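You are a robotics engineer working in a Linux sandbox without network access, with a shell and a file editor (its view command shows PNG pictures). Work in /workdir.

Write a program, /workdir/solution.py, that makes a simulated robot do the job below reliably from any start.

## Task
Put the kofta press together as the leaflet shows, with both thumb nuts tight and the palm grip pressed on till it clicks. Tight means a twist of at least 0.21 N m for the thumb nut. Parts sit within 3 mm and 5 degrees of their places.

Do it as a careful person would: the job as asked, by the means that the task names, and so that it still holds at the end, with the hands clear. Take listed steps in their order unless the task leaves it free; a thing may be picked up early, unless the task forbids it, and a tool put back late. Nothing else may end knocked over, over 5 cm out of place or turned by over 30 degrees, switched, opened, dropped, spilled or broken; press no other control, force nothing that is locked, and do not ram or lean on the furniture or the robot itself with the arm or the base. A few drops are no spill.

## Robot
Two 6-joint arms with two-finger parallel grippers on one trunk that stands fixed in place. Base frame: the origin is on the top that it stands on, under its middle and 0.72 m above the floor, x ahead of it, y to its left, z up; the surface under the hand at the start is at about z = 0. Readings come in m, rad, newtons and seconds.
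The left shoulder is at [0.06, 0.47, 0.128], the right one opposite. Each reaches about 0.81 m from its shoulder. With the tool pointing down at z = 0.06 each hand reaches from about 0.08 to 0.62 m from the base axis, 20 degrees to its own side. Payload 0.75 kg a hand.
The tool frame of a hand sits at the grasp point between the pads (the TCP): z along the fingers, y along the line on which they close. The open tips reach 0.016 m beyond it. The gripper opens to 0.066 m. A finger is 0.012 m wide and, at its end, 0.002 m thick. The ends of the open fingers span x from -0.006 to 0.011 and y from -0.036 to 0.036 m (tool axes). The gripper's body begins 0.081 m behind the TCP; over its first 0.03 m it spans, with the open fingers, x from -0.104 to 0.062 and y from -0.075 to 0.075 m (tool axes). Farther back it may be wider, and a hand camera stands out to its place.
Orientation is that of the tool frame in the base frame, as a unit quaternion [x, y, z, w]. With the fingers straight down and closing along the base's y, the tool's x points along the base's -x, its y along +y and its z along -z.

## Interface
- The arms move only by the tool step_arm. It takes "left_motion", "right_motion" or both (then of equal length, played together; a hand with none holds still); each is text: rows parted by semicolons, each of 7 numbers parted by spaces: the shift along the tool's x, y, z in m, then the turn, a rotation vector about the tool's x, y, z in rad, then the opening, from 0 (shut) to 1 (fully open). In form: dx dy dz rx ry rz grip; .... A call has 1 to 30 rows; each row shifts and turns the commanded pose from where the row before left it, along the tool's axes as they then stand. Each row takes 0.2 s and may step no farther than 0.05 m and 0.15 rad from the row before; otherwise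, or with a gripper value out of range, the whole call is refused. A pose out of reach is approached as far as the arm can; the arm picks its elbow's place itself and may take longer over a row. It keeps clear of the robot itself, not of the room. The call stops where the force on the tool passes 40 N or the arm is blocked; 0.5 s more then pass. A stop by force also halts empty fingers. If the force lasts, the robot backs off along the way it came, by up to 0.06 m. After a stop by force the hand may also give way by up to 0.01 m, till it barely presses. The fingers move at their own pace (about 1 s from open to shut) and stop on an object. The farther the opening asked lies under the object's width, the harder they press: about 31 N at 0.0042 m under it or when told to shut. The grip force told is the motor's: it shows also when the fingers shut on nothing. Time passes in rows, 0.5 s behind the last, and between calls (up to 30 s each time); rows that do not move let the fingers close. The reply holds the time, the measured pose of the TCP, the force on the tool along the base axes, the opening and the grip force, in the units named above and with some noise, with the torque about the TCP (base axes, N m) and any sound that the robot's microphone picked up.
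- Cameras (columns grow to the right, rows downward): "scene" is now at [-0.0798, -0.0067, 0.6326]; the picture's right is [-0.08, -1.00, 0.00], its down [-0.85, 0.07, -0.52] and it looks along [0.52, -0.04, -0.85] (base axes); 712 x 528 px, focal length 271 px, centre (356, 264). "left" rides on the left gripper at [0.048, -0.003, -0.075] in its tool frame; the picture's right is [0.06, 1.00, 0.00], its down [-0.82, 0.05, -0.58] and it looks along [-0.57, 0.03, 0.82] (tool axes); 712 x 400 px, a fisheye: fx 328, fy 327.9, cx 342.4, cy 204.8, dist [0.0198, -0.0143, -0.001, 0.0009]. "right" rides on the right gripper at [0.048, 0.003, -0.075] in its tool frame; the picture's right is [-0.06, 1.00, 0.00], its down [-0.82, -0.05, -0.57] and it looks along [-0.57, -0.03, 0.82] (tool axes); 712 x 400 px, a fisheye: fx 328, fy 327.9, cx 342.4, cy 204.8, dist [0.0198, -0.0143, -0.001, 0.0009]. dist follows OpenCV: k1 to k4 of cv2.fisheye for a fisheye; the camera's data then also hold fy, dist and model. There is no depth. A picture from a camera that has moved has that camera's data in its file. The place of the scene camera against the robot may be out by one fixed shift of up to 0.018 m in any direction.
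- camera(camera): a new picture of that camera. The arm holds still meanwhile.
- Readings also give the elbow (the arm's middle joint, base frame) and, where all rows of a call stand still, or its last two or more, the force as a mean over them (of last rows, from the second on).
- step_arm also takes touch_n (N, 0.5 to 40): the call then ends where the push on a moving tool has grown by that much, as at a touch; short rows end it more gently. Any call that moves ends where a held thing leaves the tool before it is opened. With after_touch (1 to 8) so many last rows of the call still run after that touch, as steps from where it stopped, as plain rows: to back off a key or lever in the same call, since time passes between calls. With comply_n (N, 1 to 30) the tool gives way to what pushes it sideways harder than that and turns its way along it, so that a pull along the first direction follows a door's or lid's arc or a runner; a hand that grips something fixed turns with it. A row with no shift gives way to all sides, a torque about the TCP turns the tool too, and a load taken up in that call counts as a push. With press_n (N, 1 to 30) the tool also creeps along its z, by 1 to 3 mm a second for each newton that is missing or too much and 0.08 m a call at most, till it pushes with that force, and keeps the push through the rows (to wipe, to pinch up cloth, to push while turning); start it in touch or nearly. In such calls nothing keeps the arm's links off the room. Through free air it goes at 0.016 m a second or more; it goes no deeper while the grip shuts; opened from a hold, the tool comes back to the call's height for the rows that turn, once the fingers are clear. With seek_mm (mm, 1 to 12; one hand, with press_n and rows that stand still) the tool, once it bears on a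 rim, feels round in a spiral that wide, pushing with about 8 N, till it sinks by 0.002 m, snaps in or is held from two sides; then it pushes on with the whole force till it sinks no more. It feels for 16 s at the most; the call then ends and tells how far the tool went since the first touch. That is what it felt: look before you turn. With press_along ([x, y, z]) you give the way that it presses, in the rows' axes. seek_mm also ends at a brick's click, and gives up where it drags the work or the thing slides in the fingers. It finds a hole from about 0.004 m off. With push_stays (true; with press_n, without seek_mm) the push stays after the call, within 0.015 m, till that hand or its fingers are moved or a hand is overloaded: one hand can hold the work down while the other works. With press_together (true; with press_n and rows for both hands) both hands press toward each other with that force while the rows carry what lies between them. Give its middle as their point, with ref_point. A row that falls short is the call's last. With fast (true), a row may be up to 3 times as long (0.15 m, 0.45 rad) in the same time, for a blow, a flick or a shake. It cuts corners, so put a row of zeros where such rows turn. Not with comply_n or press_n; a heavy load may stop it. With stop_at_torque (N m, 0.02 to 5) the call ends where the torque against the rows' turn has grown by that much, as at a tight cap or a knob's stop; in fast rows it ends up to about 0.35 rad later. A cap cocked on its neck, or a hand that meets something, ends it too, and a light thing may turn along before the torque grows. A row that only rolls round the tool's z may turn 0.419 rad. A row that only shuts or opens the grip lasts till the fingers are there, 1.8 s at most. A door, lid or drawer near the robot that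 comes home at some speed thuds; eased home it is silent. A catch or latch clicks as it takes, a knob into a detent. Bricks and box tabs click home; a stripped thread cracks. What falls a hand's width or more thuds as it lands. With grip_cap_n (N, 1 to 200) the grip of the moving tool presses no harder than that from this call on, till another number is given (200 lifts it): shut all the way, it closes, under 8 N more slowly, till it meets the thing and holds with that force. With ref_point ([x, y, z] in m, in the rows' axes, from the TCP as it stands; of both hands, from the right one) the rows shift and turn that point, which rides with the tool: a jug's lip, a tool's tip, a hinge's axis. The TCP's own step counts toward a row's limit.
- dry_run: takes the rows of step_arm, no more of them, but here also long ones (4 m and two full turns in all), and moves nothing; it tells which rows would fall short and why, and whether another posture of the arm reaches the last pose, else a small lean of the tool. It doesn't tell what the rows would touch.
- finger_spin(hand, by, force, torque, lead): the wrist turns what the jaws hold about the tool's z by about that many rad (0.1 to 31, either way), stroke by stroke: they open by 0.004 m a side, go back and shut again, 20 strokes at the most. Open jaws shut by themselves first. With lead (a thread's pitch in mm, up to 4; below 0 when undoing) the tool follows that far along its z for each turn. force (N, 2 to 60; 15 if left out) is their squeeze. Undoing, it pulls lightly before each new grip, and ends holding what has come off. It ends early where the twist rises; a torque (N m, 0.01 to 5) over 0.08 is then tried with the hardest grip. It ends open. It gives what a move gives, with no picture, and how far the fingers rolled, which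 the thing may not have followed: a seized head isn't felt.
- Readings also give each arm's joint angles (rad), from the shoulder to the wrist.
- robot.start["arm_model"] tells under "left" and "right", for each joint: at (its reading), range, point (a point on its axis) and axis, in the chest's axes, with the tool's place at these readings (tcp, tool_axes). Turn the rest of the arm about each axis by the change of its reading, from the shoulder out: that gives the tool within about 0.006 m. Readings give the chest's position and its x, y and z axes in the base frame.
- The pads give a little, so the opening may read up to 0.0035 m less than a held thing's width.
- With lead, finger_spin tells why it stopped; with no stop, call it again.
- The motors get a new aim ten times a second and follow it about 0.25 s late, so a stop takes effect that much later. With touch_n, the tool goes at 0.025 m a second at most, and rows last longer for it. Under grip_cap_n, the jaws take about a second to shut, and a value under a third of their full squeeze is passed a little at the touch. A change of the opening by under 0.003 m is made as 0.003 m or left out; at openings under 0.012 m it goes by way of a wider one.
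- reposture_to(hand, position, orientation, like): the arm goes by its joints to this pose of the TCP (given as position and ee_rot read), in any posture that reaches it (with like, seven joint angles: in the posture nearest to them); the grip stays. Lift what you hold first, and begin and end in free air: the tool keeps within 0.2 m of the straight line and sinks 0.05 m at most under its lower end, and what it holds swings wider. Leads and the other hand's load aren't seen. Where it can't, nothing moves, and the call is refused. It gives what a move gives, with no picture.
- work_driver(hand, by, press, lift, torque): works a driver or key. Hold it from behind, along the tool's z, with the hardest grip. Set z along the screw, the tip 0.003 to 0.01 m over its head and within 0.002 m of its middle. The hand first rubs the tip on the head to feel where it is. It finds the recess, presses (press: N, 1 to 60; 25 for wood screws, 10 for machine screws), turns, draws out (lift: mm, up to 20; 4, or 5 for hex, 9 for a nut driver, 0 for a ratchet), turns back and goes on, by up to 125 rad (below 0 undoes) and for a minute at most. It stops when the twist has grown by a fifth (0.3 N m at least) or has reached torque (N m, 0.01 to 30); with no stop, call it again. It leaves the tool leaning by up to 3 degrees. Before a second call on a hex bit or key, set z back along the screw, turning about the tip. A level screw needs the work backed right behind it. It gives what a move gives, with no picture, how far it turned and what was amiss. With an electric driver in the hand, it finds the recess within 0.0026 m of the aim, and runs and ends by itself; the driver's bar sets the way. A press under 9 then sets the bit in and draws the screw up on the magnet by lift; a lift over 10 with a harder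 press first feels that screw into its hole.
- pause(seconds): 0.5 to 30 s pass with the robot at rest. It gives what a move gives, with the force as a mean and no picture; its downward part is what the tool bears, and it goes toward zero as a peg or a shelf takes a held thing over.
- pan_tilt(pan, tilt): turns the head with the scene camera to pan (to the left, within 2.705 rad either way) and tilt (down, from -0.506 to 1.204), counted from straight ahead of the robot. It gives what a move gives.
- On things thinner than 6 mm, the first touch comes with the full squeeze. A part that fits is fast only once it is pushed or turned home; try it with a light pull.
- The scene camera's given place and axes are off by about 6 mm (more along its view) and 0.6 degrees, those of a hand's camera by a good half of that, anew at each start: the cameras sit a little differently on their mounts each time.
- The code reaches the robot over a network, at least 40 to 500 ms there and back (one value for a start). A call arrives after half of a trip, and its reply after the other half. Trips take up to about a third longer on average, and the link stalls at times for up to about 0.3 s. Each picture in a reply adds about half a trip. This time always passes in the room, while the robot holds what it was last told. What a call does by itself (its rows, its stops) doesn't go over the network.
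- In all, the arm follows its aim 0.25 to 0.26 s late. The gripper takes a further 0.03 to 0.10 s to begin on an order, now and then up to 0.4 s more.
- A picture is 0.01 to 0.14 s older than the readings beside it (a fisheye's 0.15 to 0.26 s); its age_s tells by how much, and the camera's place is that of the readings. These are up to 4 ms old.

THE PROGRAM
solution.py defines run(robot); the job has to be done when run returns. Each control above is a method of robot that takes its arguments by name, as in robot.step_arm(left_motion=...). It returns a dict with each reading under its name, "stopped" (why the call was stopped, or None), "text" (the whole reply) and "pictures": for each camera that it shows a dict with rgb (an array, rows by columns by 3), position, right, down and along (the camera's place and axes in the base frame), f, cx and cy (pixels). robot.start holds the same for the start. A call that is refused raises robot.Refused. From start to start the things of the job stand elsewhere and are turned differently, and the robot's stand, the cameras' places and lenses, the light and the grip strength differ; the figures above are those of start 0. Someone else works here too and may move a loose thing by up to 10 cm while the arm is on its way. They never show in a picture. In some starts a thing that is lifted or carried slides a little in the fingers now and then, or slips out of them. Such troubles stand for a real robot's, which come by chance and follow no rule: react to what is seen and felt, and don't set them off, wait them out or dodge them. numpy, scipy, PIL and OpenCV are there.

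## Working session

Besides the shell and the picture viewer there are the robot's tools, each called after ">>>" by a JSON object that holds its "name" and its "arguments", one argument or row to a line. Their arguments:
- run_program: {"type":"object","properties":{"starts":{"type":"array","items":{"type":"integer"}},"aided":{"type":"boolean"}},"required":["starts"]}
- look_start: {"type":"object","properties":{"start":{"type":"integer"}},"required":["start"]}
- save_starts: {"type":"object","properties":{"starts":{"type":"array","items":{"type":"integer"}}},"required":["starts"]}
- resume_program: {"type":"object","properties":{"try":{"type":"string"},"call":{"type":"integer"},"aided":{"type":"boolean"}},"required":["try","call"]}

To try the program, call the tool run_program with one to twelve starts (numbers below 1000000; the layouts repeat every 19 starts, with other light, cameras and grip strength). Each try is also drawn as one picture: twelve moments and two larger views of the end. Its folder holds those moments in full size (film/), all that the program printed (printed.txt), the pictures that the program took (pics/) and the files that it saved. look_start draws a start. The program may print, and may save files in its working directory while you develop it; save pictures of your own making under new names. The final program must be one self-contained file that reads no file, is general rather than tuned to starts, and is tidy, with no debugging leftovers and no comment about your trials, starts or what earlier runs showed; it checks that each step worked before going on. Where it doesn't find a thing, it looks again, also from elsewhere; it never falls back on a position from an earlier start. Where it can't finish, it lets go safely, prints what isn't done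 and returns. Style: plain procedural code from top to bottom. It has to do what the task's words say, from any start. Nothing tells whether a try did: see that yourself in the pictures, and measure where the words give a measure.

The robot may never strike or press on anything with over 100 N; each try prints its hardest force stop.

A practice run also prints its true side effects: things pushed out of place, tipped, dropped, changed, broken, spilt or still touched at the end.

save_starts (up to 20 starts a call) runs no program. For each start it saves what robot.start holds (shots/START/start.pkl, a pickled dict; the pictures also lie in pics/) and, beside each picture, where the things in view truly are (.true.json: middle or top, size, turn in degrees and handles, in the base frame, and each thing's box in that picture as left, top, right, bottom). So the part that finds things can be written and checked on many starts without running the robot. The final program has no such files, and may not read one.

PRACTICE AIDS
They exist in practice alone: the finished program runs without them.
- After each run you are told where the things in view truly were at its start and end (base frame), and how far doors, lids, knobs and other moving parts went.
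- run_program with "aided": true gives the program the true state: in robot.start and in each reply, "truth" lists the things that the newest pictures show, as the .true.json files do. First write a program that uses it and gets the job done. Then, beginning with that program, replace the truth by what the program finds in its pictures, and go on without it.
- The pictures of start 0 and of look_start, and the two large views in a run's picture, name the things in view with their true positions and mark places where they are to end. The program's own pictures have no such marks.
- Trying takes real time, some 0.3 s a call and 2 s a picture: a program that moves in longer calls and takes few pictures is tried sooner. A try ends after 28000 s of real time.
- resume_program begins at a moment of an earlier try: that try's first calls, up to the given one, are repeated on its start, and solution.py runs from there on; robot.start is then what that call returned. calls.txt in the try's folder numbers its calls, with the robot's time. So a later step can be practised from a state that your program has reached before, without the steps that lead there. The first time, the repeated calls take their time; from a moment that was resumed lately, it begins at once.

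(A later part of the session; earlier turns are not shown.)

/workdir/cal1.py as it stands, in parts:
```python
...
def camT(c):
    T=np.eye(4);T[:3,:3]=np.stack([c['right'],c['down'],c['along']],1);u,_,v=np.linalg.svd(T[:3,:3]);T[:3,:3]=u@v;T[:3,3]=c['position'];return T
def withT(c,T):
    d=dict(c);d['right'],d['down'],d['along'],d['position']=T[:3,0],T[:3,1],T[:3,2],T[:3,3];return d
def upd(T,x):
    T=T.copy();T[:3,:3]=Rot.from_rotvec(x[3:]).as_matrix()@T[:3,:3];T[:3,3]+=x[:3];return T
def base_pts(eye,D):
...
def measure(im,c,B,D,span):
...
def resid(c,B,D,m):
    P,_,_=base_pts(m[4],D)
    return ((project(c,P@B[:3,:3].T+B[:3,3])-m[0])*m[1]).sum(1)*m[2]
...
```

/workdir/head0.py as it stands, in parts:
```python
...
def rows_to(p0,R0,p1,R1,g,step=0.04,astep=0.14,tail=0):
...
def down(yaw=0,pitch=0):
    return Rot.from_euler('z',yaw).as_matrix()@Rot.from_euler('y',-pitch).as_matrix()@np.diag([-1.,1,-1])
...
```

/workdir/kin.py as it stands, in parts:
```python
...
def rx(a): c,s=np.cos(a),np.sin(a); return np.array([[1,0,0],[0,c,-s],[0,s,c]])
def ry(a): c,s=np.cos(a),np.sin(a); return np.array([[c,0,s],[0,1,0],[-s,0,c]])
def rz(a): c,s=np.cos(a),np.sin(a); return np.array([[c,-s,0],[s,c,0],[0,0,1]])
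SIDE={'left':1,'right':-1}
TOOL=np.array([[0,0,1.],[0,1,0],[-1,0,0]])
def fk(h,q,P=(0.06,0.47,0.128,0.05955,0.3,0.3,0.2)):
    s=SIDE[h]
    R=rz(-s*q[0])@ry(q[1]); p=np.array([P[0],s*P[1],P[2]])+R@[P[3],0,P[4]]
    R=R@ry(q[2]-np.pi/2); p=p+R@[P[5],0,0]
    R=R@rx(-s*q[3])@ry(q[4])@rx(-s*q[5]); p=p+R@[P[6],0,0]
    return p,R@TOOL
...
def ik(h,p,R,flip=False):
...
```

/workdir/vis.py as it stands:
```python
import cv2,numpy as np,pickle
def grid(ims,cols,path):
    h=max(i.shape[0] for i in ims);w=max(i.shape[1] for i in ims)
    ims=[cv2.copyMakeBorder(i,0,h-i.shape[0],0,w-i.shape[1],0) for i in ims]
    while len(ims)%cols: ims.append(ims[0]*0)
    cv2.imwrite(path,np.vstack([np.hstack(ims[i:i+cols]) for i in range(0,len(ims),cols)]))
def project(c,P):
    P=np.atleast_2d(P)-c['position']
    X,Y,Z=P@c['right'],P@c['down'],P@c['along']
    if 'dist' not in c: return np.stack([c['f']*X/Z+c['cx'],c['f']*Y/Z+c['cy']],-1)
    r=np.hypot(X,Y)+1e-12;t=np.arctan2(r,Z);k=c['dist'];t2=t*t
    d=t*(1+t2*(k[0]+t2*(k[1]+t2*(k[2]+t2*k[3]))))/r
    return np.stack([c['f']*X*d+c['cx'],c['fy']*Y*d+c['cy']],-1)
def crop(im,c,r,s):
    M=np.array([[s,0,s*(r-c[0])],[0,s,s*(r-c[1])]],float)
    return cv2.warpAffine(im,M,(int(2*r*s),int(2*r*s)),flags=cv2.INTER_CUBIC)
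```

```bash
cd /workdir; cat > cal2.py <<'E'
from cal1 import *
out=pickle.load(open('cal004.pkl','rb'))
def chain(h,q):
    s=SIDE[h];p0=np.array([.06,s*.47,.128]);R0=rz(-s*q[0]);R1=R0@ry(q[1]);p2=p0+R1@[.05955,0,.3];R2=R1@ry(q[2]-np.pi/2);p4=p2+R2@[.3,0,0]
    R3=R2@rx(-s*q[3]);R4=R3@ry(q[4]);R5=R4@rx(-s*q[5]);p=p4+R5@[.2,0,0]
    ax=np.array([[0,0,-s],R0[:,1],R1[:,1],-s*R2[:,0],R3[:,1],-s*R4[:,0]]);pt=np.array([p0,p0,p2,p4,p4,p4])
    return ax,pt,p,R5@TOOL
def grav(h,q):
    ax,pt,p,R=chain(h,q)
    ms=[(1,.8,(pt[1]+pt[2])/2),(2,.8,(pt[2]+pt[3])/2),(5,.9,pt[4]*.6+p*.4)]
    return np.array([sum(np.cross(c-pt[j],[0,0,-9.8*m])@ax[j] for k,m,c in ms if k>=j) for j in range(6)])
np.set_printoptions(suppress=True,linewidth=200,precision=2)
for h in SIDE:
    A=[];b=[]
    for hh,q,T0,T1 in out:
        if hh!=h: continue
        ax,pt,p,R=chain(h,q);c=np.array([.343,.095,.05])
        E=T1@np.linalg.inv(T0);dp=E[:3,:3]@c+E[:3,3]-c;dr=Rot.from_matrix(E[:3,:3]).as_rotvec()
        J=np.r_[np.cross(ax,c-pt).T,ax.T];g=grav(h,q)
        M=np.c_[np.r_[R,0*R],np.r_[np.cross(R.T,c-T0[:3,3]).T,R]]
        A.append(np.c_[J,M,(J*g)[:,[1,2,4]],np.r_[np.eye(3),np.zeros((3,3))],[0,0,0,0,0,1]]);b.append(np.r_[dp,dr])
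    A=np.array(A);b=np.array(b);W=np.array([1/.001]*3+[1/.005]*3)
    pri=np.array([.02]*3+[.05]*3+[.004]*3+[.01]*3+[.01]*3+[.0005]*3+[.005])
    r=least_squares(lambda x:np.r_[((A@x-b)*W).ravel(),x/pri],np.zeros(A.shape[2]),loss='cauchy')
    x=r.x;print(h,'joint',np.degrees(x[:6]),'cam',x[6:9]*1000,np.degrees(x[9:12]),'flex',np.degrees(x[12:15]),x[15:]*1000)
    e=A@x-b;print(np.c_[e[:,:3]*1000,np.degrees(e[:,3:])])
E
python3 cal2.py
```

```text
left joint [-0.72  1.49 -1.09  2.07  0.31  1.45] cam [ 0.57 -0.8   2.16] [-0.12 -0.14 -0.02] flex [-0.04 -0.02  0.25] [ 0.03  7.68 -0.05 -1.7 ]
[[ 0.05  0.32  0.31  0.09  0.09 -0.03]
 [-0.29 -0.74  0.99  0.05  0.11  0.1 ]
 [ 0.12  3.16 -1.34 -0.35 -0.05 -0.05]
 [ 0.21  0.21  1.19 -0.08  0.17 -0.11]
 [-0.23  0.24 -1.05 -0.08  0.05  0.04]
 [ 0.69  2.32  0.76  0.12  0.22 -0.17]
 [-0.16  0.81 -0.28 -0.1  -0.02  0.03]
 [ 0.01  0.11  0.5  -0.01  0.12 -0.04]
 [ 0.11 -2.19 -4.31 -0.24 -0.68 -0.32]
 [-4.87 -2.28 -2.48  2.62 -2.31 -0.94]
 [ 0.5  -0.59  1.46  0.02  0.09 -0.03]
 [-0.29  0.02  3.24  0.12 -0.04  0.01]
 [ 0.03  0.23  0.43  0.04  0.05 -0.08]
 [-5.94 -0.09 -0.29  0.09 -0.11  0.23]
 [-0.12 -2.39 -9.62 -1.58  0.56  0.4 ]
 [ 0.54  1.74 -0.59  0.08  0.   -0.14]
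 [-1.28 -0.05  0.6   0.11  0.22  0.17]
 [-0.07 -0.28 -3.39 -1.01  0.13  0.05]
 [ 0.18 -0.42 -1.22 -0.07 -0.09  0.09]
 [ 0.21  0.07  1.35 -0.06  0.14 -0.03]
 [-4.41  1.76 -1.8  -0.72 -2.44  0.57]
 [-7.24 -1.28 -5.66 -0.13 -2.75  1.12]]
right joint [-1.65  0.25 -0.77  3.3   1.87 -6.13] cam [ -2.12  -2.2  -12.51] [ 0.03  0.19 -0.02] flex [ 0.03 -0.02  1.07] [-0.05 -0.26 -9.23  3.16]
[[ 0.26 -0.62  0.55 -0.08  0.03  0.08]
 [-1.78 -0.74  1.65 -0.5   0.37 -0.2 ]
 [-0.04  1.34 -2.14  0.28 -0.22  0.1 ]
 [ 0.54  5.08 -3.51  0.32 -0.08  0.7 ]
 [-0.69  0.1   0.46 -0.18  0.05 -0.05]
 [ 0.25  0.73 -0.88  0.03 -0.09  0.03]
 [ 2.8   1.71  0.66  0.07  0.14 -0.24]
 [-0.14  0.04 -3.25  0.09 -0.06 -0.01]
 [ 0.42 -0.83  0.25 -0.14  0.16  0.13]
 [-0.88 -0.42  0.52 -0.1  -0.17  0.08]
 [ 1.04  1.41 -3.63  0.52 -0.94  0.03]
 [-0.9  -0.32  0.24 -0.23 -0.09 -0.15]
 [ 0.03 -0.09  0.05 -0.17  0.08  0.12]
 [ 0.18  3.84 -0.31  0.71 -0.35  0.21]
 [-0.2  -0.12 -0.18  0.29 -0.21 -0.03]
 [-0.07  1.36 -0.81 -0.27 -0.01 -0.14]
 [ 0.31  2.23 -2.03  0.36 -0.09 -0.14]
 [-3.33 -0.12  1.03  0.02 -0.   -0.12]
 [ 0.26 -0.26 -0.21 -0.07  0.1   0.08]
 [ 0.37  2.3  -1.34 -0.18  0.14 -0.06]
 [-1.26  6.32  0.83 -2.13 -0.94 -0.22]
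 [ 0.17 -0.41  0.2  -0.04  0.08  0.05]]
```

```bash
cd /workdir; cat > cal3.py <<'E'
from cal1 import *
L=pickle.load(open('/workdir/runs/004_start0/log.pkl','rb'))[:44]
out=pickle.load(open('cal004.pkl','rb'))
def ortho(c,x0=0,x1=.8,y0=-.6,y1=.6,res=.002,z=0):
    X,Y=np.meshgrid(np.arange(x1,x0,-res),np.arange(y1,y0,-res),indexing='ij')
    uv=project(c,np.stack([X,Y,0*X+z],-1).reshape(-1,3)).reshape(*X.shape,2).astype('f4')
    return cv2.remap(c['rgb'],uv,None,cv2.INTER_LINEAR)[...,::-1]
ims=[ortho(withT(L[i]['pic'],out[i][3])) for i in (0,3,10,26,28,36)]
grid(ims,3,'v/a.png')
E
python3 cal3.py
```

```text
(no output)
```

View /workdir/v/a.png

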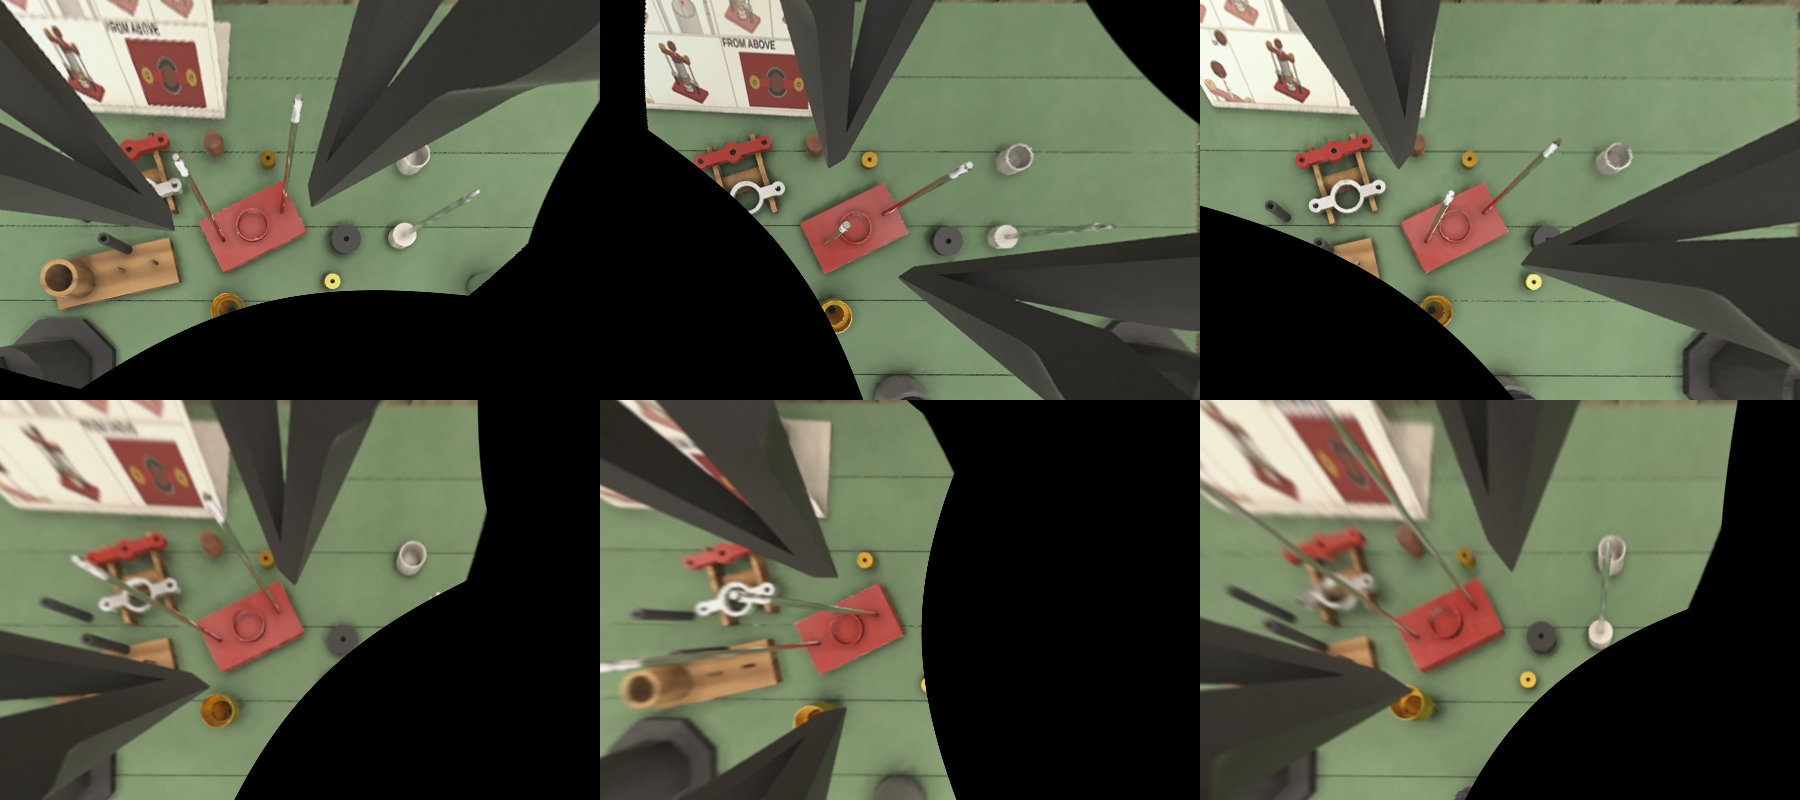

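```bash
cd /workdir; cat > cal4.py <<'E'
from cal1 import *
import sys
np.set_printoptions(suppress=True,linewidth=200,precision=2)
def seam_pts(S):
    k,y=np.meshgrid(np.arange(-1,5),np.arange(-.6,.6,.01),indexing='ij')
    return np.stack([S[0]+S[1]*k+S[2]*y,y,0*y],-1).reshape(-1,3)
def seam_meas(im,c,S,span):
    W=seam_pts(S);uv=project(c,W);t=project(c,W+[0,1e-4,0])-uv;t/=np.linalg.norm(t,axis=1)[:,None];n=np.stack([-t[:,1],t[:,0]],1)
    o=np.arange(-span-3,span+3.01,.5);v=0
    for k in(-3,-2,-1,0,1,2,3):
        v=v+cv2.remap(im,((uv+k*t)[:,None]+o[None,:,None]*n[:,None]).astype('f4'),None,cv2.INTER_CUBIC)/7
    g=v[...,1];green=(v[...,1]>1.12*v[...,0])&(v[...,1]>1.15*v[...,2])
    mid=(g[:,5:-7]+g[:,6:-6]+g[:,7:-5])/3
    s=(np.minimum(g[:,:-12],g[:,12:])-mid)/(g[:,12:]+5)*green[:,:-12]*green[:,12:];o=o[6:-6]
    j=np.clip(s.argmax(1),1,len(o)-2);i=np.arange(len(j));a,b,d=mid[i,j-1],mid[i,j],mid[i,j+1]
    off=o[j]+.5*np.clip(.5*(a-d)/(a-2*b+d+1e-9),-2,2)
    w=(s[i,j]>.06)*(np.linalg.norm(W-c['position'],axis=1)<.7)*1.
    return uv+n*off[:,None],n,w
def fit2(c,B,D,S,x):
    im=c['rgb'].astype('f4');T0=camT(c)
    for span in(14,10,6,4,3,2,2):
        cc=withT(c,upd(T0,x));m=measure(im,cc,B,D,span);m[2][m[3]>0]=0;s=seam_meas(im,cc,S,span)
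        P=np.r_[base_pts(m[4],D)[0]@B[:3,:3].T+B[:3,3],seam_pts(S)];u,n,w=[np.r_[m[i],s[i]] for i in range(3)]
        k=w>0;P,u,n,w=P[k],u[k],n[k],w[k]
        f=lambda x:np.r_[((project(withT(c,upd(T0,x)),P)-u)*n).sum(1)*w,x/[.02,.02,.02,.1,.1,.1]*(span/5)]
        r=least_squares(f,x,loss='cauchy',f_scale=span/5,x_scale=[.01]*3+[.03]*3,max_nfev=15);x=r.x
    return x,m,s,np.sqrt(np.diag(np.linalg.inv(r.jac.T@r.jac)))*.3
if __name__=='__main__':
    L=pickle.load(open('/workdir/runs/004_start0/log.pkl','rb'))[:44]
    out=pickle.load(open('cal004.pkl','rb'))
    mkB=lambda a:upd(np.eye(4),np.array([.3426,.095,0,0,0,a]))
    G=np.array([.05,.149,.010,np.radians(116)]);D=np.array([.010,.0625,.03,.027,.016,.193,.004])
    X=[np.r_[o[3][:3,3]-o[2][:3,3],Rot.from_matrix(o[3][:3,:3]@o[2][:3,:3].T).as_rotvec()] for o in out]
    def res(c,x,m,s,G):
        cc=withT(c,upd(camT(c),x));E=D.copy();E[0]=G[2]
        return np.r_[resid(cc,mkB(G[3]),E,m),((project(cc,seam_pts([G[0],G[1],0]))-s[0])*s[1]).sum(1)*s[2]]
    for it in range(4):
        D[0]=G[2];R=[fit2(l['pic'],mkB(G[3]),D,[G[0],G[1],0],x) for l,x in zip(L,X)];X=[r[0] for r in R];A=[]
        for l,(x,m,s,_) in zip(L,R):
            c=l['pic'];r0=res(c,x,m,s,G);w=1/(1+(r0/.5)**2)**.5
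            J=np.stack([(res(c,x+1e-5*e,m,s,G)-r0)/1e-5 for e in np.eye(6)],1)*w[:,None]
            K=np.c_[np.stack([(res(c,x,m,s,G+1e-5*e)-r0)/1e-5 for e in np.eye(4)],1),r0]*w[:,None]
            A.append(K-J@np.linalg.lstsq(J,K,rcond=None)[0])
        A=np.vstack(A);G-=1.5*np.linalg.lstsq(A[:,:-1],A[:,-1],rcond=None)[0];print(G*[1000,1000,1000,57.296])
    o2=[]
    for l,o,(x,m,s,sd) in zip(L,out,R):
        r=res(l['pic'],x,m,s,G);print(sd[:3]*1000,np.degrees(sd[3:]),(s[2]>0).sum(),np.median(abs(r[r!=0])).round(2),end=' | ' if len(o2)%2==0 else '\n')
        o2.append((o[0],o[1],o[2],upd(o[2],x)))
    pickle.dump(o2,open('cal004b.pkl','wb'))
E
python3 cal4.py; sed -i 's/cal004.pkl/cal004b.pkl/' cal2.py; python3 cal2.py
```

```text
[ 48.66 150.09  11.79 116.22]
[ 48.15 150.54  12.61 116.29]
[ 47.94 150.72  12.94 116.31]
[ 47.85 150.8   13.07 116.32]
[0.27 0.28 0.41] [0.04 0.06 0.02] 151 0.15 | [0.31 0.34 0.39] [0.04 0.06 0.02] 178 0.1
[0.45 0.39 0.47] [0.06 0.05 0.03] 77 0.12 | [0.18 0.24 0.2 ] [0.04 0.03 0.02] 155 0.16
[0.25 0.37 0.24] [0.06 0.03 0.02] 137 0.13 | [0.36 0.47 0.4 ] [0.07 0.04 0.03] 114 0.12
[0.29 0.42 0.21] [0.06 0.04 0.02] 135 0.12 | [0.2  0.23 0.23] [0.03 0.03 0.02] 184 0.14
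[0.64 0.78 1.5 ] [0.08 0.15 0.05] 145 0.14 | [0.37 0.36 0.39] [0.05 0.04 0.04] 143 0.18
[0.22 0.27 0.29] [0.04 0.04 0.02] 175 0.1 | [0.28 0.31 0.4 ] [0.04 0.05 0.03] 136 0.1
[0.29 0.22 0.27] [0.03 0.04 0.01] 201 0.1 | [0.44 1.35 2.47] [0.1  0.19 0.1 ] 88 0.21
[0.48 0.56 0.57] [0.08 0.05 0.05] 95 0.15 | [0.31 0.26 0.32] [0.04 0.05 0.02] 129 0.13
[0.4  0.39 0.59] [0.05 0.08 0.02] 174 0.15 | [0.35 0.35 0.43] [0.06 0.04 0.04] 97 0.12
[0.26 0.31 0.27] [0.05 0.03 0.03] 139 0.21 | [0.18 0.2  0.22] [0.03 0.03 0.01] 208 0.13
[0.25 0.31 0.18] [0.04 0.03 0.02] 187 0.27 | [0.33 0.35 0.46] [0.06 0.04 0.03] 136 0.15
[0.33 0.32 0.23] [0.04 0.03 0.03] 110 0.14 | [0.27 0.39 0.42] [0.05 0.06 0.05] 109 0.18
[0.25 0.45 0.43] [0.05 0.04 0.04] 126 0.15 | [0.66 0.58 0.51] [0.05 0.05 0.05] 77 0.1
[0.28 0.41 0.39] [0.06 0.06 0.04] 120 0.18 | [0.46 0.43 0.29] [0.05 0.04 0.04] 105 0.13
[0.2  0.22 0.17] [0.04 0.02 0.03] 100 0.12 | [0.29 0.4  0.39] [0.04 0.04 0.04] 124 0.14
[0.33 0.3  0.19] [0.05 0.03 0.05] 94 0.24 | [0.29 0.34 0.25] [0.04 0.03 0.03] 119 0.11
[0.34 0.49 0.53] [0.05 0.06 0.05] 115 0.17 | [0.24 0.39 0.47] [0.06 0.06 0.05] 112 0.2
[0.25 0.25 0.16] [0.04 0.03 0.03] 101 0.21 | [0.46 0.45 0.37] [0.04 0.04 0.04] 106 0.11
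[0.4  0.56 0.62] [0.06 0.07 0.07] 103 0.22 | [0.25 0.4  0.26] [0.05 0.04 0.03] 113 0.13
[0.36 0.76 1.11] [0.07 0.09 0.07] 105 0.15 | [0.3  0.58 0.88] [0.05 0.09 0.06] 104 0.16
[0.43 0.42 0.24] [0.05 0.04 0.05] 103 0.18 | [0.3  0.43 0.28] [0.05 0.04 0.03] 121 0.11
[0.42 0.64 0.49] [0.05 0.05 0.05] 113 0.14 | [0.19 0.22 0.17] [0.04 0.02 0.02] 114 0.09
left joint [-1.14  0.74 -0.13  2.13  0.1   1.36] cam [ 3.41 -0.1  -1.09] [-0.09 -0.41 -0.04] flex [-0.02 -0.01  0.08] [-0.03  1.91  0.06 -2.19]
[[-0.11  0.68  0.28  0.25  0.28  0.04]
 [-0.42 -0.08  0.87  0.15  0.33  0.06]
 [-0.11 -0.44 -0.97  0.09  0.11 -0.03]
 [ 0.25  0.05  0.49 -0.1   0.06 -0.01]
 [-0.28 -0.33 -0.19 -0.24  0.    0.03]
 [-0.13 -0.17 -0.22 -0.09 -0.03 -0.05]
 [ 0.25 -0.09 -0.22 -0.3   0.12 -0.03]
 [ 0.19 -0.3   0.11 -0.04  0.07  0.01]
 [-0.64 -1.15 -2.13 -0.06 -0.59 -0.02]
 [ 0.76  1.05 -0.4  -0.23  0.1   0.02]
 [ 0.45 -0.75  0.36  0.03  0.08  0.04]
 [-0.07 -0.67  0.57  0.08  0.2   0.07]
 [ 0.16  0.38 -0.04  0.11  0.09  0.02]
 [ 4.36 -2.71 -7.15 -0.5  -1.83 -0.42]
 [-0.18 -0.11 -0.8   0.14 -0.17 -0.1 ]
 [ 0.28  1.34  0.21  0.3   0.26 -0.02]
 [-1.05  0.58  0.67  0.26  0.46  0.1 ]
 [-0.1  -0.62 -0.2  -0.07 -0.09 -0.13]
 [-0.02 -0.17 -0.31 -0.29 -0.04  0.1 ]
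 [ 0.07  0.07  0.35  0.1   0.05  0.04]
 [-0.38  0.88  0.1  -0.37  0.07  0.13]
 [ 0.81  1.75 -0.41 -0.22  0.06 -0.02]]
right joint [-1.88 -0.25 -0.16  3.29  1.64 -6.53] cam [ 2.37 -1.05 -5.96] [ 0.   -0.17 -0.02] flex [ 0.02  0.06 -0.12] [ 0.08  0.06 -0.03  7.68]
[[-0.7   0.68 -0.88  0.03 -0.03  0.12]
 [-0.1  -1.02  1.04 -0.19  0.34 -0.15]
 [-0.29  1.7  -0.21 -0.05 -0.01  0.  ]
 [ 0.38  9.17 -2.26 -0.39 -0.04  0.01]
 [ 0.27 -0.72  0.64 -0.03  0.18  0.01]
 [-0.71  1.63 -0.52  0.02 -0.08  0.16]
 [ 2.52  0.31  0.33  0.22  0.03 -0.36]
 [ 0.41  1.96 -1.21 -0.19 -0.03 -0.14]
 [-0.38 -1.9  -0.3   0.09 -0.11 -0.01]
 [-0.11  1.46 -0.77 -0.03 -0.01  0.05]
 [-0.08  0.24  0.84 -0.06  0.16 -0.07]
 [ 0.32 -1.25  0.18 -0.08  0.21  0.04]
 [-0.33 -1.97  0.08  0.13 -0.05  0.  ]
 [ 0.59  6.1   0.45  0.07 -0.1  -0.08]
 [-0.15  0.14  0.78 -0.03  0.09 -0.16]
 [ 0.13 -0.6   0.07  0.08  0.18  0.11]
 [-0.23  3.51  0.36 -0.07  0.11 -0.2 ]
 [-0.76 -0.17  1.46  0.07 -0.11 -0.05]
 [-0.52 -0.74 -0.28  0.11 -0.01  0.12]
 [ 0.16  1.38 -0.74 -0.    0.08  0.06]
 [ 0.94 -3.44  3.56  0.82  0.14  0.06]
 [ 0.27 -0.91 -0.47  0.09  0.05  0.04]]
```

```bash
cd /workdir; cat > cal5.py <<'E'
from cal1 import *
import sys
def chain(h,q):
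    s=SIDE[h];p0=np.array([.06,s*.47,.128]);R0=rz(-s*q[0]);R1=R0@ry(q[1]);p2=p0+R1@[.05955,0,.3];R2=R1@ry(q[2]-np.pi/2);p4=p2+R2@[.3,0,0]
    R3=R2@rx(-s*q[3]);R4=R3@ry(q[4]);R5=R4@rx(-s*q[5]);p=p4+R5@[.2,0,0]
    ax=np.array([[0,0,-s],R0[:,1],R1[:,1],-s*R2[:,0],R3[:,1],-s*R4[:,0]]);pt=np.array([p0,p0,p2,p4,p4,p4])
    return ax,pt,p,R5@TOOL
def grav(h,q):
    ax,pt,p,R=chain(h,q)
    ms=[(1,.8,(pt[1]+pt[2])/2),(2,.8,(pt[2]+pt[3])/2),(5,.9,pt[4]*.6+p*.4)]
    return np.array([sum(np.cross(c-pt[j],[0,0,-9.8*m])@ax[j] for k,m,c in ms if k>=j) for j in range(6)])
np.set_printoptions(suppress=True,linewidth=200,precision=2)
if __name__=='__main__':
  out=pickle.load(open('cal004b.pkl','rb'))
  for h in SIDE:
    rows=[]
    for hh,q,T0,T1 in out:
        if hh!=h: continue
        ax,pt,p,R=chain(h,q)
        E=T1@np.linalg.inv(T0);dp=E[:3,:3]@p+E[:3,3]-p;dr=Rot.from_matrix(E[:3,:3]).as_rotvec()
        rows.append((q,ax,pt,p,R,dp,dr))
    def go(name,fn,b,sc,pr=False):
        A=np.array([fn(*r[:5]) for r in rows]);b=np.array(b)
        r=least_squares(lambda x:np.r_[((A@x-b)*sc).ravel(),x*3],np.zeros(A.shape[2]),loss='cauchy',f_scale=.5 if sc>100 else .1)
        e=(A@r.x-b)*sc;print(h,name,r.x*sc,'med',np.median(abs(e),0),'p80',np.percentile(abs(e),80,axis=0))
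        if pr: print(np.c_[[r[0] for r in rows],e])
    dr=[r[6] for r in rows];dp=[r[5] for r in rows]
    go('rot',lambda q,ax,pt,p,R:np.c_[ax.T,R[:,:2],[0,0,0]],dr,57.3)
    go('rot+g',lambda q,ax,pt,p,R:np.c_[ax.T,R[:,:2],(ax.T*grav(h,q))[:,1:5]],dr,57.3)
    go('rot+gain',lambda q,ax,pt,p,R:np.c_[ax.T,R[:,:2],(ax.T*q)[:,[0,1,2,3,4,5]]],dr,57.3,True)
    go('pos',lambda q,ax,pt,p,R:np.c_[np.cross(ax,p-pt).T[:,:5],R],dp,1000)
    go('pos+w',lambda q,ax,pt,p,R:np.c_[np.cross(ax,p-pt).T[:,:5],R,np.eye(3)],dp,1000)
    go('pos+gain',lambda q,ax,pt,p,R:np.c_[np.cross(ax,p-pt).T[:,:5],R,(np.cross(ax,p-pt).T*q)[:,:5]],dp,1000)
E
python3 cal5.py
```

```text
left rot [-1.2   0.34  0.34  1.87 -0.18  1.13  0.11 -0.38  0.  ] med [0.07 0.07 0.03] p80 [0.2  0.14 0.06]
left rot+g [-1.24  0.4   0.4   1.81 -0.34  1.07  0.16 -0.28 -0.05  0.07 -1.   -0.77] med [0.04 0.06 0.03] p80 [0.08 0.1  0.07]
left rot+gain [-1.18  0.23  0.23  1.8  -1.07  1.1   0.16 -0.28 -0.03  0.2   0.39  0.65  0.31  0.02] med [0.04 0.05 0.04] p80 [0.09 0.09 0.06]
[[ 1.22  0.25  1.05 -0.12  1.82  1.34  0.03 -0.04 -0.01]
 [ 1.34  0.04  1.3  -0.2   1.74  1.17 -0.03 -0.   -0.07]
 [-0.45 -0.54  1.93  0.61  1.84 -1.64  0.06  0.16  0.02]
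 [ 0.91  0.24  1.09 -0.01  1.88 -0.13  0.    0.05 -0.03]
 [ 0.7   0.15  1.09  0.05  1.88 -0.92  0.03 -0.04  0.  ]
 [ 0.35 -0.23  1.41  0.26  1.83 -1.02  0.06 -0.02 -0.05]
 [ 0.81  0.24  0.85 -0.03  2.07 -0.66 -0.08  0.08 -0.  ]
 [ 0.93  0.27  0.96 -0.    1.99  0.04  0.    0.06  0.04]
 [ 1.89 -0.16  1.36 -0.46  1.94  1.46 -0.41 -1.05 -0.15]
 [ 0.32  0.26  1.    0.34  1.91 -1.59 -0.04  0.07  0.01]
 [ 1.01 -0.01  1.23 -0.02  1.86  0.3  -0.01 -0.    0.04]
 [ 0.98 -0.51  1.72 -0.03  1.62  0.07  0.12  0.02  0.  ]
 [ 1.08  0.22  0.96 -0.    1.97  0.84 -0.07 -0.05  0.06]
 [ 2.42 -0.31  1.76 -0.62  1.94  1.87 -0.99 -2.27 -0.77]
 [-0.07 -0.15  1.4   0.48  1.92 -1.52  0.21 -0.13 -0.09]
 [ 1.04  0.36  0.87  0.04  1.92  1.25  0.04  0.04  0.04]
 [ 1.39  0.15  1.13 -0.23  1.83  1.35  0.05  0.09 -0.01]
 [-0.22 -0.29  1.76  0.58  1.75 -1.67 -0.03 -0.03 -0.06]
 [ 0.61  0.07  1.33  0.16  1.66 -1.1  -0.03 -0.09  0.06]
 [ 1.    0.19  1.16  0.01  1.81  0.54  0.01 -0.03  0.03]
 [ 0.69  0.34  0.91  0.07  1.88 -1.4  -0.02 -0.07  0.09]
 [ 0.13  0.14  1.22  0.45  1.84 -1.62 -0.1   0.08 -0.01]]
left pos [-21.93   7.84   5.24  43.68   2.27   2.96   1.73  -2.41] med [0.35 0.41 0.57] p80 [1.14 1.26 1.11]
left pos+w [-17.79  10.28   3.41  38.08  -0.04   2.6    1.24  -3.19  -0.11   1.76  -0.23] med [0.3  0.36 0.62] p80 [1.03 0.98 1.38]
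left pos+gain [ -18.72  -10.01   97.11   32.58 -231.47    2.78    1.66  -20.16    2.06    8.28   -6.08   77.03   92.75] med [0.35 0.23 0.45] p80 [1.31 0.43 1.53]
right rot [-1.35  0.02  0.02  3.14  1.51 -6.46 -0.05 -0.22  0.  ] med [0.05 0.05 0.06] p80 [0.18 0.13 0.11]
right rot+g [-1.28 -0.32 -0.32  3.16  1.56 -6.41  0.01 -0.3   0.03  0.16  0.25 -0.56] med [0.05 0.04 0.06] p80 [0.09 0.12 0.1 ]
right rot+gain [-0.99  0.13  0.13  3.16  0.97 -6.41  0.01 -0.3  -0.28  0.44  0.2  -0.24  0.06  0.02] med [0.05 0.04 0.05] p80 [0.09 0.13 0.1 ]
[[ 0.58  0.05  1.38  0.39  1.49 -1.04 -0.06  0.02  0.05]
 [ 1.34  0.17  1.3  -0.2   1.39  0.62 -0.19  0.2  -0.1 ]
 [ 1.37 -0.26  1.7  -0.21  1.29  0.47  0.03 -0.13  0.05]
 [-0.22 -0.72  1.95  0.67  1.82 -1.32 -0.38  0.11  0.01]
 [ 1.26  0.29  1.07 -0.12  1.57  0.46 -0.05  0.03  0.01]
 [ 0.52  0.18  1.01  0.38  1.79 -1.09 -0.02  0.02  0.09]
 [ 0.9   0.33  1.11  0.18  1.47 -0.66  0.16  0.01 -0.4 ]
 [ 1.05 -0.62  2.04  0.04  1.15 -0.08 -0.08 -0.16 -0.14]
 [ 0.8   0.39  0.99  0.26  1.57 -0.92  0.01 -0.08 -0.07]
 [ 0.64 -0.27  1.7   0.34  1.37 -0.78 -0.07 -0.04 -0.01]
 [ 1.46 -0.11  1.57 -0.29  1.34  0.7  -0.01  0.03 -0.01]
 [ 1.25  0.26  1.24 -0.13  1.37  0.44 -0.1   0.08  0.08]
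 [ 0.88  0.49  0.8   0.17  1.68 -0.78  0.07 -0.03 -0.05]
 [ 0.16 -0.59  1.9   0.56  1.58 -1.12  0.02 -0.02 -0.13]
 [ 1.57 -0.26  1.86 -0.43  1.16  0.89  0.02  0.02 -0.03]
 [ 1.16  0.41  0.84 -0.04  1.73  0.17  0.05  0.05  0.08]
 [ 1.97 -0.53  1.87 -0.54  1.54  1.07  0.04 -0.01 -0.15]
 [ 1.89 -0.12  1.65 -0.56  1.46  1.3   0.07 -0.23  0.05]
 [ 0.7   0.36  0.85  0.29  1.76 -0.98  0.05  0.05  0.05]
 [ 1.04  0.13  1.08  0.04  1.7  -0.14  0.01 -0.02  0.03]
 [-0.02  0.54  0.83  0.75  1.98 -1.71  0.7   0.57 -0.01]
 [ 0.85  0.08  1.48  0.24  1.26 -0.66  0.03  0.01  0.  ]]
right pos [-29.61  -2.33 -11.82  66.92  37.02   2.96  -5.82  -1.75] med [0.39 2.43 0.45] p80 [1.04 3.38 0.73]
right pos+w [-14.62   2.02 -15.38  66.07  50.57   0.34   1.65 -14.    12.85  -3.05 -10.94] med [0.32 0.76 0.39] p80 [0.72 2.46 0.92]
right pos+gain [-53.95 -19.09   2.45  67.68  48.16   3.05  -3.73   1.1   19.18   8.25   2.55  44.39 -23.12] med [0.6  1.04 0.29] p80 [1.83 3.09 0.72]
```

```bash
cd /workdir; cat > cal6.py <<'E'
from cal5 import *
out=pickle.load(open('cal004b.pkl','rb'))
def toolT(h,q):
    p,R=fk(h,q);T=np.eye(4);T[:3,:3]=R;T[:3,3]=p;return T
def model(h,q,T0,x):
    M=np.linalg.inv(toolT(h,q))@T0
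    g=grav(h,q)
    qq=q+x[:6]+np.r_[0,x[12:16],0]*g
    return toolT(h,qq)@upd(M,x[6:12])
for h in SIDE:
    D=[o for o in out if o[0]==h]
    def err(x):
        e=[]
        for _,q,T0,T1 in D:
            T=model(h,q,T0,x);E=T1@np.linalg.inv(T);c=np.array([.343,.095,.0]);d=(E[:3,:3]@c+E[:3,3]-c)
            e.append(np.r_[d*1000,np.degrees(Rot.from_matrix(E[:3,:3]).as_rotvec())])
        return np.array(e)
    pri=np.r_[[.03]*3,[.06]*3,[.003]*3,[.01]*3,.002,.003,.02,.02]
    r=least_squares(lambda x:np.r_[(err(x)*[1,1,1,6,6,6]).ravel(),x/pri],np.zeros(16),loss='cauchy',x_scale=pri)
    x=r.x;print(h,np.degrees(x[:6]),x[6:9]*1000,np.degrees(x[9:]));e=err(x)
    print(np.c_[[d[1] for d in D],[d[3][:3,3] for d in D],e])
E
python3 cal6.py
```

```text
left [-1.09  0.23  0.5   1.94 -0.25  1.18] [ 3.74  1.2  -2.14] [ 0.06 -0.32 -0.07  0.01 -0.   -0.72  0.12]
[[ 1.22  0.25  1.05 -0.12  1.82  1.34  0.17  0.07  0.35  0.06 -0.12 -0.95 -0.16 -0.12  0.01]
 [ 1.34  0.04  1.3  -0.2   1.74  1.17  0.12  0.12  0.36 -0.06  0.54 -1.72 -0.05 -0.13  0.02]
 [-0.45 -0.54  1.93  0.61  1.84 -1.64  0.24  0.53  0.34  0.36  1.63  1.84 -0.1  -0.01 -0.01]
 [ 0.91  0.24  1.09 -0.01  1.88 -0.13  0.29  0.19  0.35 -0.44 -0.25 -0.63  0.02 -0.07  0.01]
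 [ 0.7   0.15  1.09  0.05  1.88 -0.92  0.36  0.27  0.38 -0.12  0.13  0.42  0.06 -0.   -0.03]
 [ 0.35 -0.23  1.41  0.26  1.83 -1.02  0.31  0.39  0.41  0.59  0.39  0.74  0.02  0.03  0.04]
 [ 0.81  0.24  0.85 -0.03  2.07 -0.66  0.32  0.24  0.42 -0.83 -0.01  0.09  0.14 -0.13 -0.  ]
 [ 0.93  0.27  0.96 -0.    1.99  0.04  0.27  0.18  0.38 -0.31  0.27 -0.38 -0.01 -0.09 -0.03]
 [ 1.89 -0.16  1.36 -0.46  1.94  1.46 -0.02  0.19  0.41 -1.74  3.66 -0.06  0.3   0.85  0.13]
 [ 0.32  0.26  1.    0.34  1.91 -1.59  0.46  0.35  0.36 -0.75 -0.05  0.65  0.12 -0.14 -0.03]
 [ 1.01 -0.01  1.23 -0.02  1.86  0.3   0.21  0.21  0.4  -0.46  0.66 -0.6  -0.01 -0.05 -0.04]
 [ 0.98 -0.51  1.72 -0.03  1.62  0.07  0.15  0.32  0.39  0.03  0.31 -0.32 -0.07 -0.09 -0.03]
 [ 1.08  0.22  0.96 -0.    1.97  0.84  0.2   0.13  0.4   0.01  0.12 -0.46 -0.03 -0.04 -0.03]
 [ 2.42 -0.31  1.76 -0.62  1.94  1.87 -0.11  0.28  0.36 -6.42  8.1   4.55  0.87  2.    0.7 ]
 [-0.07 -0.15  1.4   0.48  1.92 -1.52  0.35  0.49  0.39  0.37  1.01  1.14 -0.17  0.17  0.07]
 [ 1.04  0.36  0.87  0.04  1.92  1.25  0.23  0.07  0.36  0.29 -0.6  -0.68 -0.19 -0.18  0.01]
 [ 1.39  0.15  1.13 -0.23  1.83  1.35  0.11  0.08  0.36  0.49  0.14 -1.67 -0.16 -0.25 -0.01]
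 [-0.22 -0.29  1.76  0.58  1.75 -1.67  0.32  0.51  0.33  0.28  1.93  0.8   0.07  0.15  0.07]
 [ 0.61  0.07  1.33  0.16  1.66 -1.1   0.37  0.29  0.34  0.01  0.18  0.77  0.13  0.04 -0.09]
 [ 1.    0.19  1.16  0.01  1.81  0.54  0.23  0.15  0.35  0.16 -0.1  -0.63 -0.07 -0.03 -0.03]
 [ 0.69  0.34  0.91  0.07  1.88 -1.4   0.42  0.23  0.35 -0.39 -0.59  0.1   0.12 -0.04 -0.13]
 [ 0.13  0.14  1.22  0.45  1.84 -1.62  0.44  0.42  0.35 -0.54 -0.51  0.66  0.17 -0.09  0.  ]]
right [-1.64 -0.14 -0.03  3.12  1.65 -6.7 ] [ 1.44 -3.86 -6.31] [-0.09 -0.17  0.01  0.02  0.04 -0.14  0.01]
[[ 0.58  0.05  1.38  0.39  1.49 -1.04  0.38 -0.26  0.34  0.57 -1.09  1.12 -0.02  0.05 -0.06]
 [ 1.34  0.17  1.3  -0.2   1.39  0.62  0.16 -0.09  0.31  0.18  1.59 -1.42  0.18 -0.31  0.12]
 [ 1.37 -0.26  1.7  -0.21  1.29  0.47  0.13 -0.2   0.34  0.38 -1.49 -0.38  0.07  0.04 -0.05]
 [-0.22 -0.72  1.95  0.67  1.82 -1.32  0.2  -0.48  0.37  1.02 -6.98  2.69  0.42  0.06  0.12]
 [ 1.26  0.29  1.07 -0.12  1.57  0.46  0.19 -0.08  0.34 -0.56  1.17 -0.95 -0.   -0.17  0.  ]
 [ 0.52  0.18  1.01  0.38  1.79 -1.09  0.41 -0.28  0.4   0.51 -1.65  0.82  0.    0.07 -0.07]
 [ 0.9   0.33  1.11  0.18  1.47 -0.66  0.35 -0.14  0.3  -3.03 -1.4  -0.15 -0.21 -0.04  0.39]
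 [ 1.05 -0.62  2.04  0.04  1.15 -0.08  0.16 -0.31  0.32 -0.04 -1.58  1.2   0.25  0.06  0.12]
 [ 0.8   0.39  0.99  0.26  1.57 -0.92  0.39 -0.15  0.31 -0.14  0.69  0.52 -0.08  0.11  0.07]
 [ 0.64 -0.27  1.7   0.34  1.37 -0.78  0.29 -0.3   0.35  0.18 -1.38  0.88  0.05  0.03 -0.01]
 [ 1.46 -0.11  1.57 -0.29  1.34  0.7   0.11 -0.15  0.33  0.28  0.08 -1.54  0.07 -0.13  0.02]
 [ 1.25  0.26  1.24 -0.13  1.37  0.44  0.2  -0.07  0.29 -0.49  1.54 -0.41  0.06 -0.2  -0.07]
 [ 0.88  0.49  0.8   0.17  1.68 -0.78  0.38 -0.12  0.32 -0.29  0.73  0.12 -0.12  0.03  0.06]
 [ 0.16 -0.59  1.9   0.56  1.58 -1.12  0.24 -0.42  0.36  0.09 -5.06 -0.11 -0.03  0.11  0.17]
 [ 1.57 -0.26  1.86 -0.43  1.16  0.89  0.08 -0.18  0.29  0.69 -0.   -1.58  0.08 -0.04  0.06]
 [ 1.16  0.41  0.84 -0.04  1.73  0.17  0.23 -0.08  0.35 -0.67  0.7  -0.21 -0.12 -0.2  -0.06]
 [ 1.97 -0.53  1.87 -0.54  1.54  1.07  0.01 -0.29  0.36  0.5  -3.43 -2.09  0.07 -0.03  0.15]
 [ 1.89 -0.12  1.65 -0.56  1.46  1.3  -0.01 -0.16  0.32  1.41  0.11 -3.18 -0.08  0.16 -0.05]
 [ 0.7   0.36  0.85  0.29  1.76 -0.98  0.41 -0.2   0.36  0.16 -0.03  0.55 -0.09  0.   -0.04]
 [ 1.04  0.13  1.08  0.04  1.7  -0.14  0.25 -0.17  0.4  -0.64 -1.25  0.54 -0.01 -0.09 -0.01]
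 [-0.02  0.54  0.83  0.75  1.98 -1.71  0.55 -0.44  0.3  -0.07  2.67 -2.33 -0.79 -0.13  0.07]
 [ 0.85  0.08  1.48  0.24  1.26 -0.66  0.32 -0.19  0.3  -0.43  0.06  0.64 -0.08 -0.05 -0.03]]
```

```bash
cd /workdir; cat > cal6.py <<'E'
from cal5 import *
out=pickle.load(open('cal004b.pkl','rb'))
def toolT(h,q):
    p,R=fk(h,q);T=np.eye(4);T[:3,:3]=R;T[:3,3]=p;return T
def model(h,q,T0,x):
    M=np.linalg.inv(toolT(h,q))@T0
    g=grav(h,q)
    qq=q+x[:6]+np.r_[0,x[12:16],0]*g
    return toolT(h,qq)@upd(M,x[6:12])
for h in SIDE:
    D=[o for o in out if o[0]==h]
    def err(x):
        e=[]
        for _,q,T0,T1 in D:
            c=np.array([.343,.095,.0]);T1=T1.copy();T1[:3,3]=c+(T1[:3,3]-c)*(1+x[16])+x[17:20]
            T=model(h,q,T0,x);E=T1@np.linalg.inv(T);d=(E[:3,:3]@c+E[:3,3]-c)
            e.append(np.r_[d*1000,np.degrees(Rot.from_matrix(E[:3,:3]).as_rotvec())])
        return np.array(e)
    pri=np.r_[[.03]*3,[.06]*3,[.003]*3,[.01]*3,.002,.003,.02,.02,.03,.001,.001,.001]
    r=least_squares(lambda x:np.r_[(err(x)*[2,2,2,10,10,10]).ravel(),x/pri],np.zeros(20),loss='cauchy',x_scale=pri)
    x=r.x;print(h,np.degrees(x[:6]),x[6:9]*1000,np.degrees(x[9:16]),x[16:]*1000);e=err(x)
    print(e.reshape(-1,12))
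E
python3 cal6.py
```

```text
left [-0.95  0.52  0.5   1.92 -0.37  1.32] [1.15 1.03 3.02] [ 0.05 -0.27 -0.06 -0.04 -0.01 -0.9  -0.23] [-12.78   0.02  -1.64  -0.06]
[[-0.02 -0.32 -0.58 -0.04 -0.09  0.03  0.    0.46 -1.48  0.03 -0.12  0.05]
 [ 0.41  0.03  0.44 -0.02 -0.18 -0.03 -0.3  -0.14  0.16  0.03 -0.01  0.02]
 [-0.01  0.17  0.68  0.06  0.08 -0.03  0.3  -0.16  0.26 -0.   -0.    0.02]
 [-0.77 -0.07  0.08  0.14 -0.04  0.   -0.22  0.24  0.08  0.01 -0.04 -0.02]
 [-0.41  3.43 -1.15  0.35  0.86  0.18 -0.67 -0.03  0.11  0.12 -0.05 -0.05]
 [-0.35  0.61 -0.31 -0.   -0.04 -0.03  0.14  0.2  -0.21 -0.12 -0.14 -0.02]
 [ 0.14 -0.04 -0.23  0.03 -0.03 -0.02 -4.49  7.19  2.84  0.92  2.05  0.77]
 [ 0.04 -0.19 -0.01 -0.17  0.12  0.05  0.28 -0.82 -0.17 -0.07 -0.16  0.01]
 [ 0.63  0.04 -1.67 -0.04 -0.23  0.02  0.2   0.84 -0.19  0.09  0.03  0.05]
 [ 0.19  0.66  1.2   0.13  0.11 -0.1   0.08 -0.09  0.15 -0.02 -0.01 -0.02]
 [ 0.02 -0.23  0.38  0.15  0.1  -0.12 -0.75 -0.78 -0.09  0.16 -0.06 -0.01]]
right [-0.93 -0.75  1.08  3.2   1.7  -5.97] [0.32 1.31 1.52] [ 0.23 -0.23 -0.07  0.04 -0.11  0.28 -0.14] [-18.65 -11.15   0.23   0.18]
[[ 0.41 -0.15  0.71 -0.02  0.01 -0.06  0.12  0.35 -0.52  0.22 -0.31  0.11]
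 [ 0.39 -0.94 -0.01 -0.02 -0.01 -0.06  1.08 -5.15  3.25  0.39 -0.11  0.12]
 [-0.28  0.09 -0.47  0.11 -0.12 -0.04 -0.06  0.02 -0.48  0.    0.01 -0.06]
 [-2.44 -1.44  0.14 -0.22  0.    0.38 -0.35 -0.68  0.98  0.06  0.02  0.11]
 [ 0.07  1.05  0.55 -0.09  0.12  0.06  0.09 -0.21  0.55  0.    0.03 -0.  ]
 [ 0.21  0.17 -0.82  0.03 -0.19  0.01 -0.38 -0.23  0.6   0.12 -0.17 -0.08]
 [ 0.02  1.01  0.2  -0.13  0.07  0.04 -0.07 -3.16  0.05 -0.05  0.02  0.17]
 [ 0.08  0.28 -0.14 -0.03 -0.19  0.08 -0.1   0.09 -0.04  0.02 -0.09 -0.12]
 [-0.12 -0.26 -0.37  0.02 -0.22  0.11  0.52  1.82 -1.47 -0.09  0.01 -0.04]
 [-0.09  1.01 -0.2  -0.09 -0.02 -0.05 -0.15 -0.23 -0.08  0.04  0.   -0.05]
 [-2.19  4.39 -4.06 -0.68 -0.54  0.01  0.02  0.01  0.99 -0.11 -0.03 -0.03]]
```

```bash
cd /workdir; cat kin.py head0.py > solution.py; cat >> solution.py <<'E'
def body(robot,go,shot,cmd):
    D=[]
    def step(h,q,tail=1):
        p,R=fk(h,q)
        r=robot.step_arm(**{h+'_motion':rows_to(*cmd[h],p,R,1,tail=tail)});cmd[h]=(p,R)
        D.append((h,q.copy(),r))
    for h in ('right',):
        go(h,[0.3,-0.3,0.25],down(0.6,0))
        for p,R in (([0.3,-0.15,0.24],down(0.9,0)),([0.25,-0.35,0.16],down(0.6,0.6))):
            go(h,p,R,tail=2)
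            q0=ik(h,np.array(p),R)
            for j in range(6):
                a=0.004 if j<3 else 0.006
                for k in [1,2,3,4,5,6,5,4,3,2,1,0,-1,-2,-3,-4,-5,-6,0]:
                    q=q0.copy();q[j]+=a*k;step(h,q)
        p=np.array([0.3,-0.3,0.26]);R=down(0.6,0)
        go(h,p,R)
        for k in range(25): step(h,ik(h,p-[0,0,0.004*k],R),0)
        for k in range(6): step(h,ik(h,p-[0,0,0.004*24],R),4)
    pickle.dump(D,open('steps.pkl','wb'))
E
```

```text
(no output)
```

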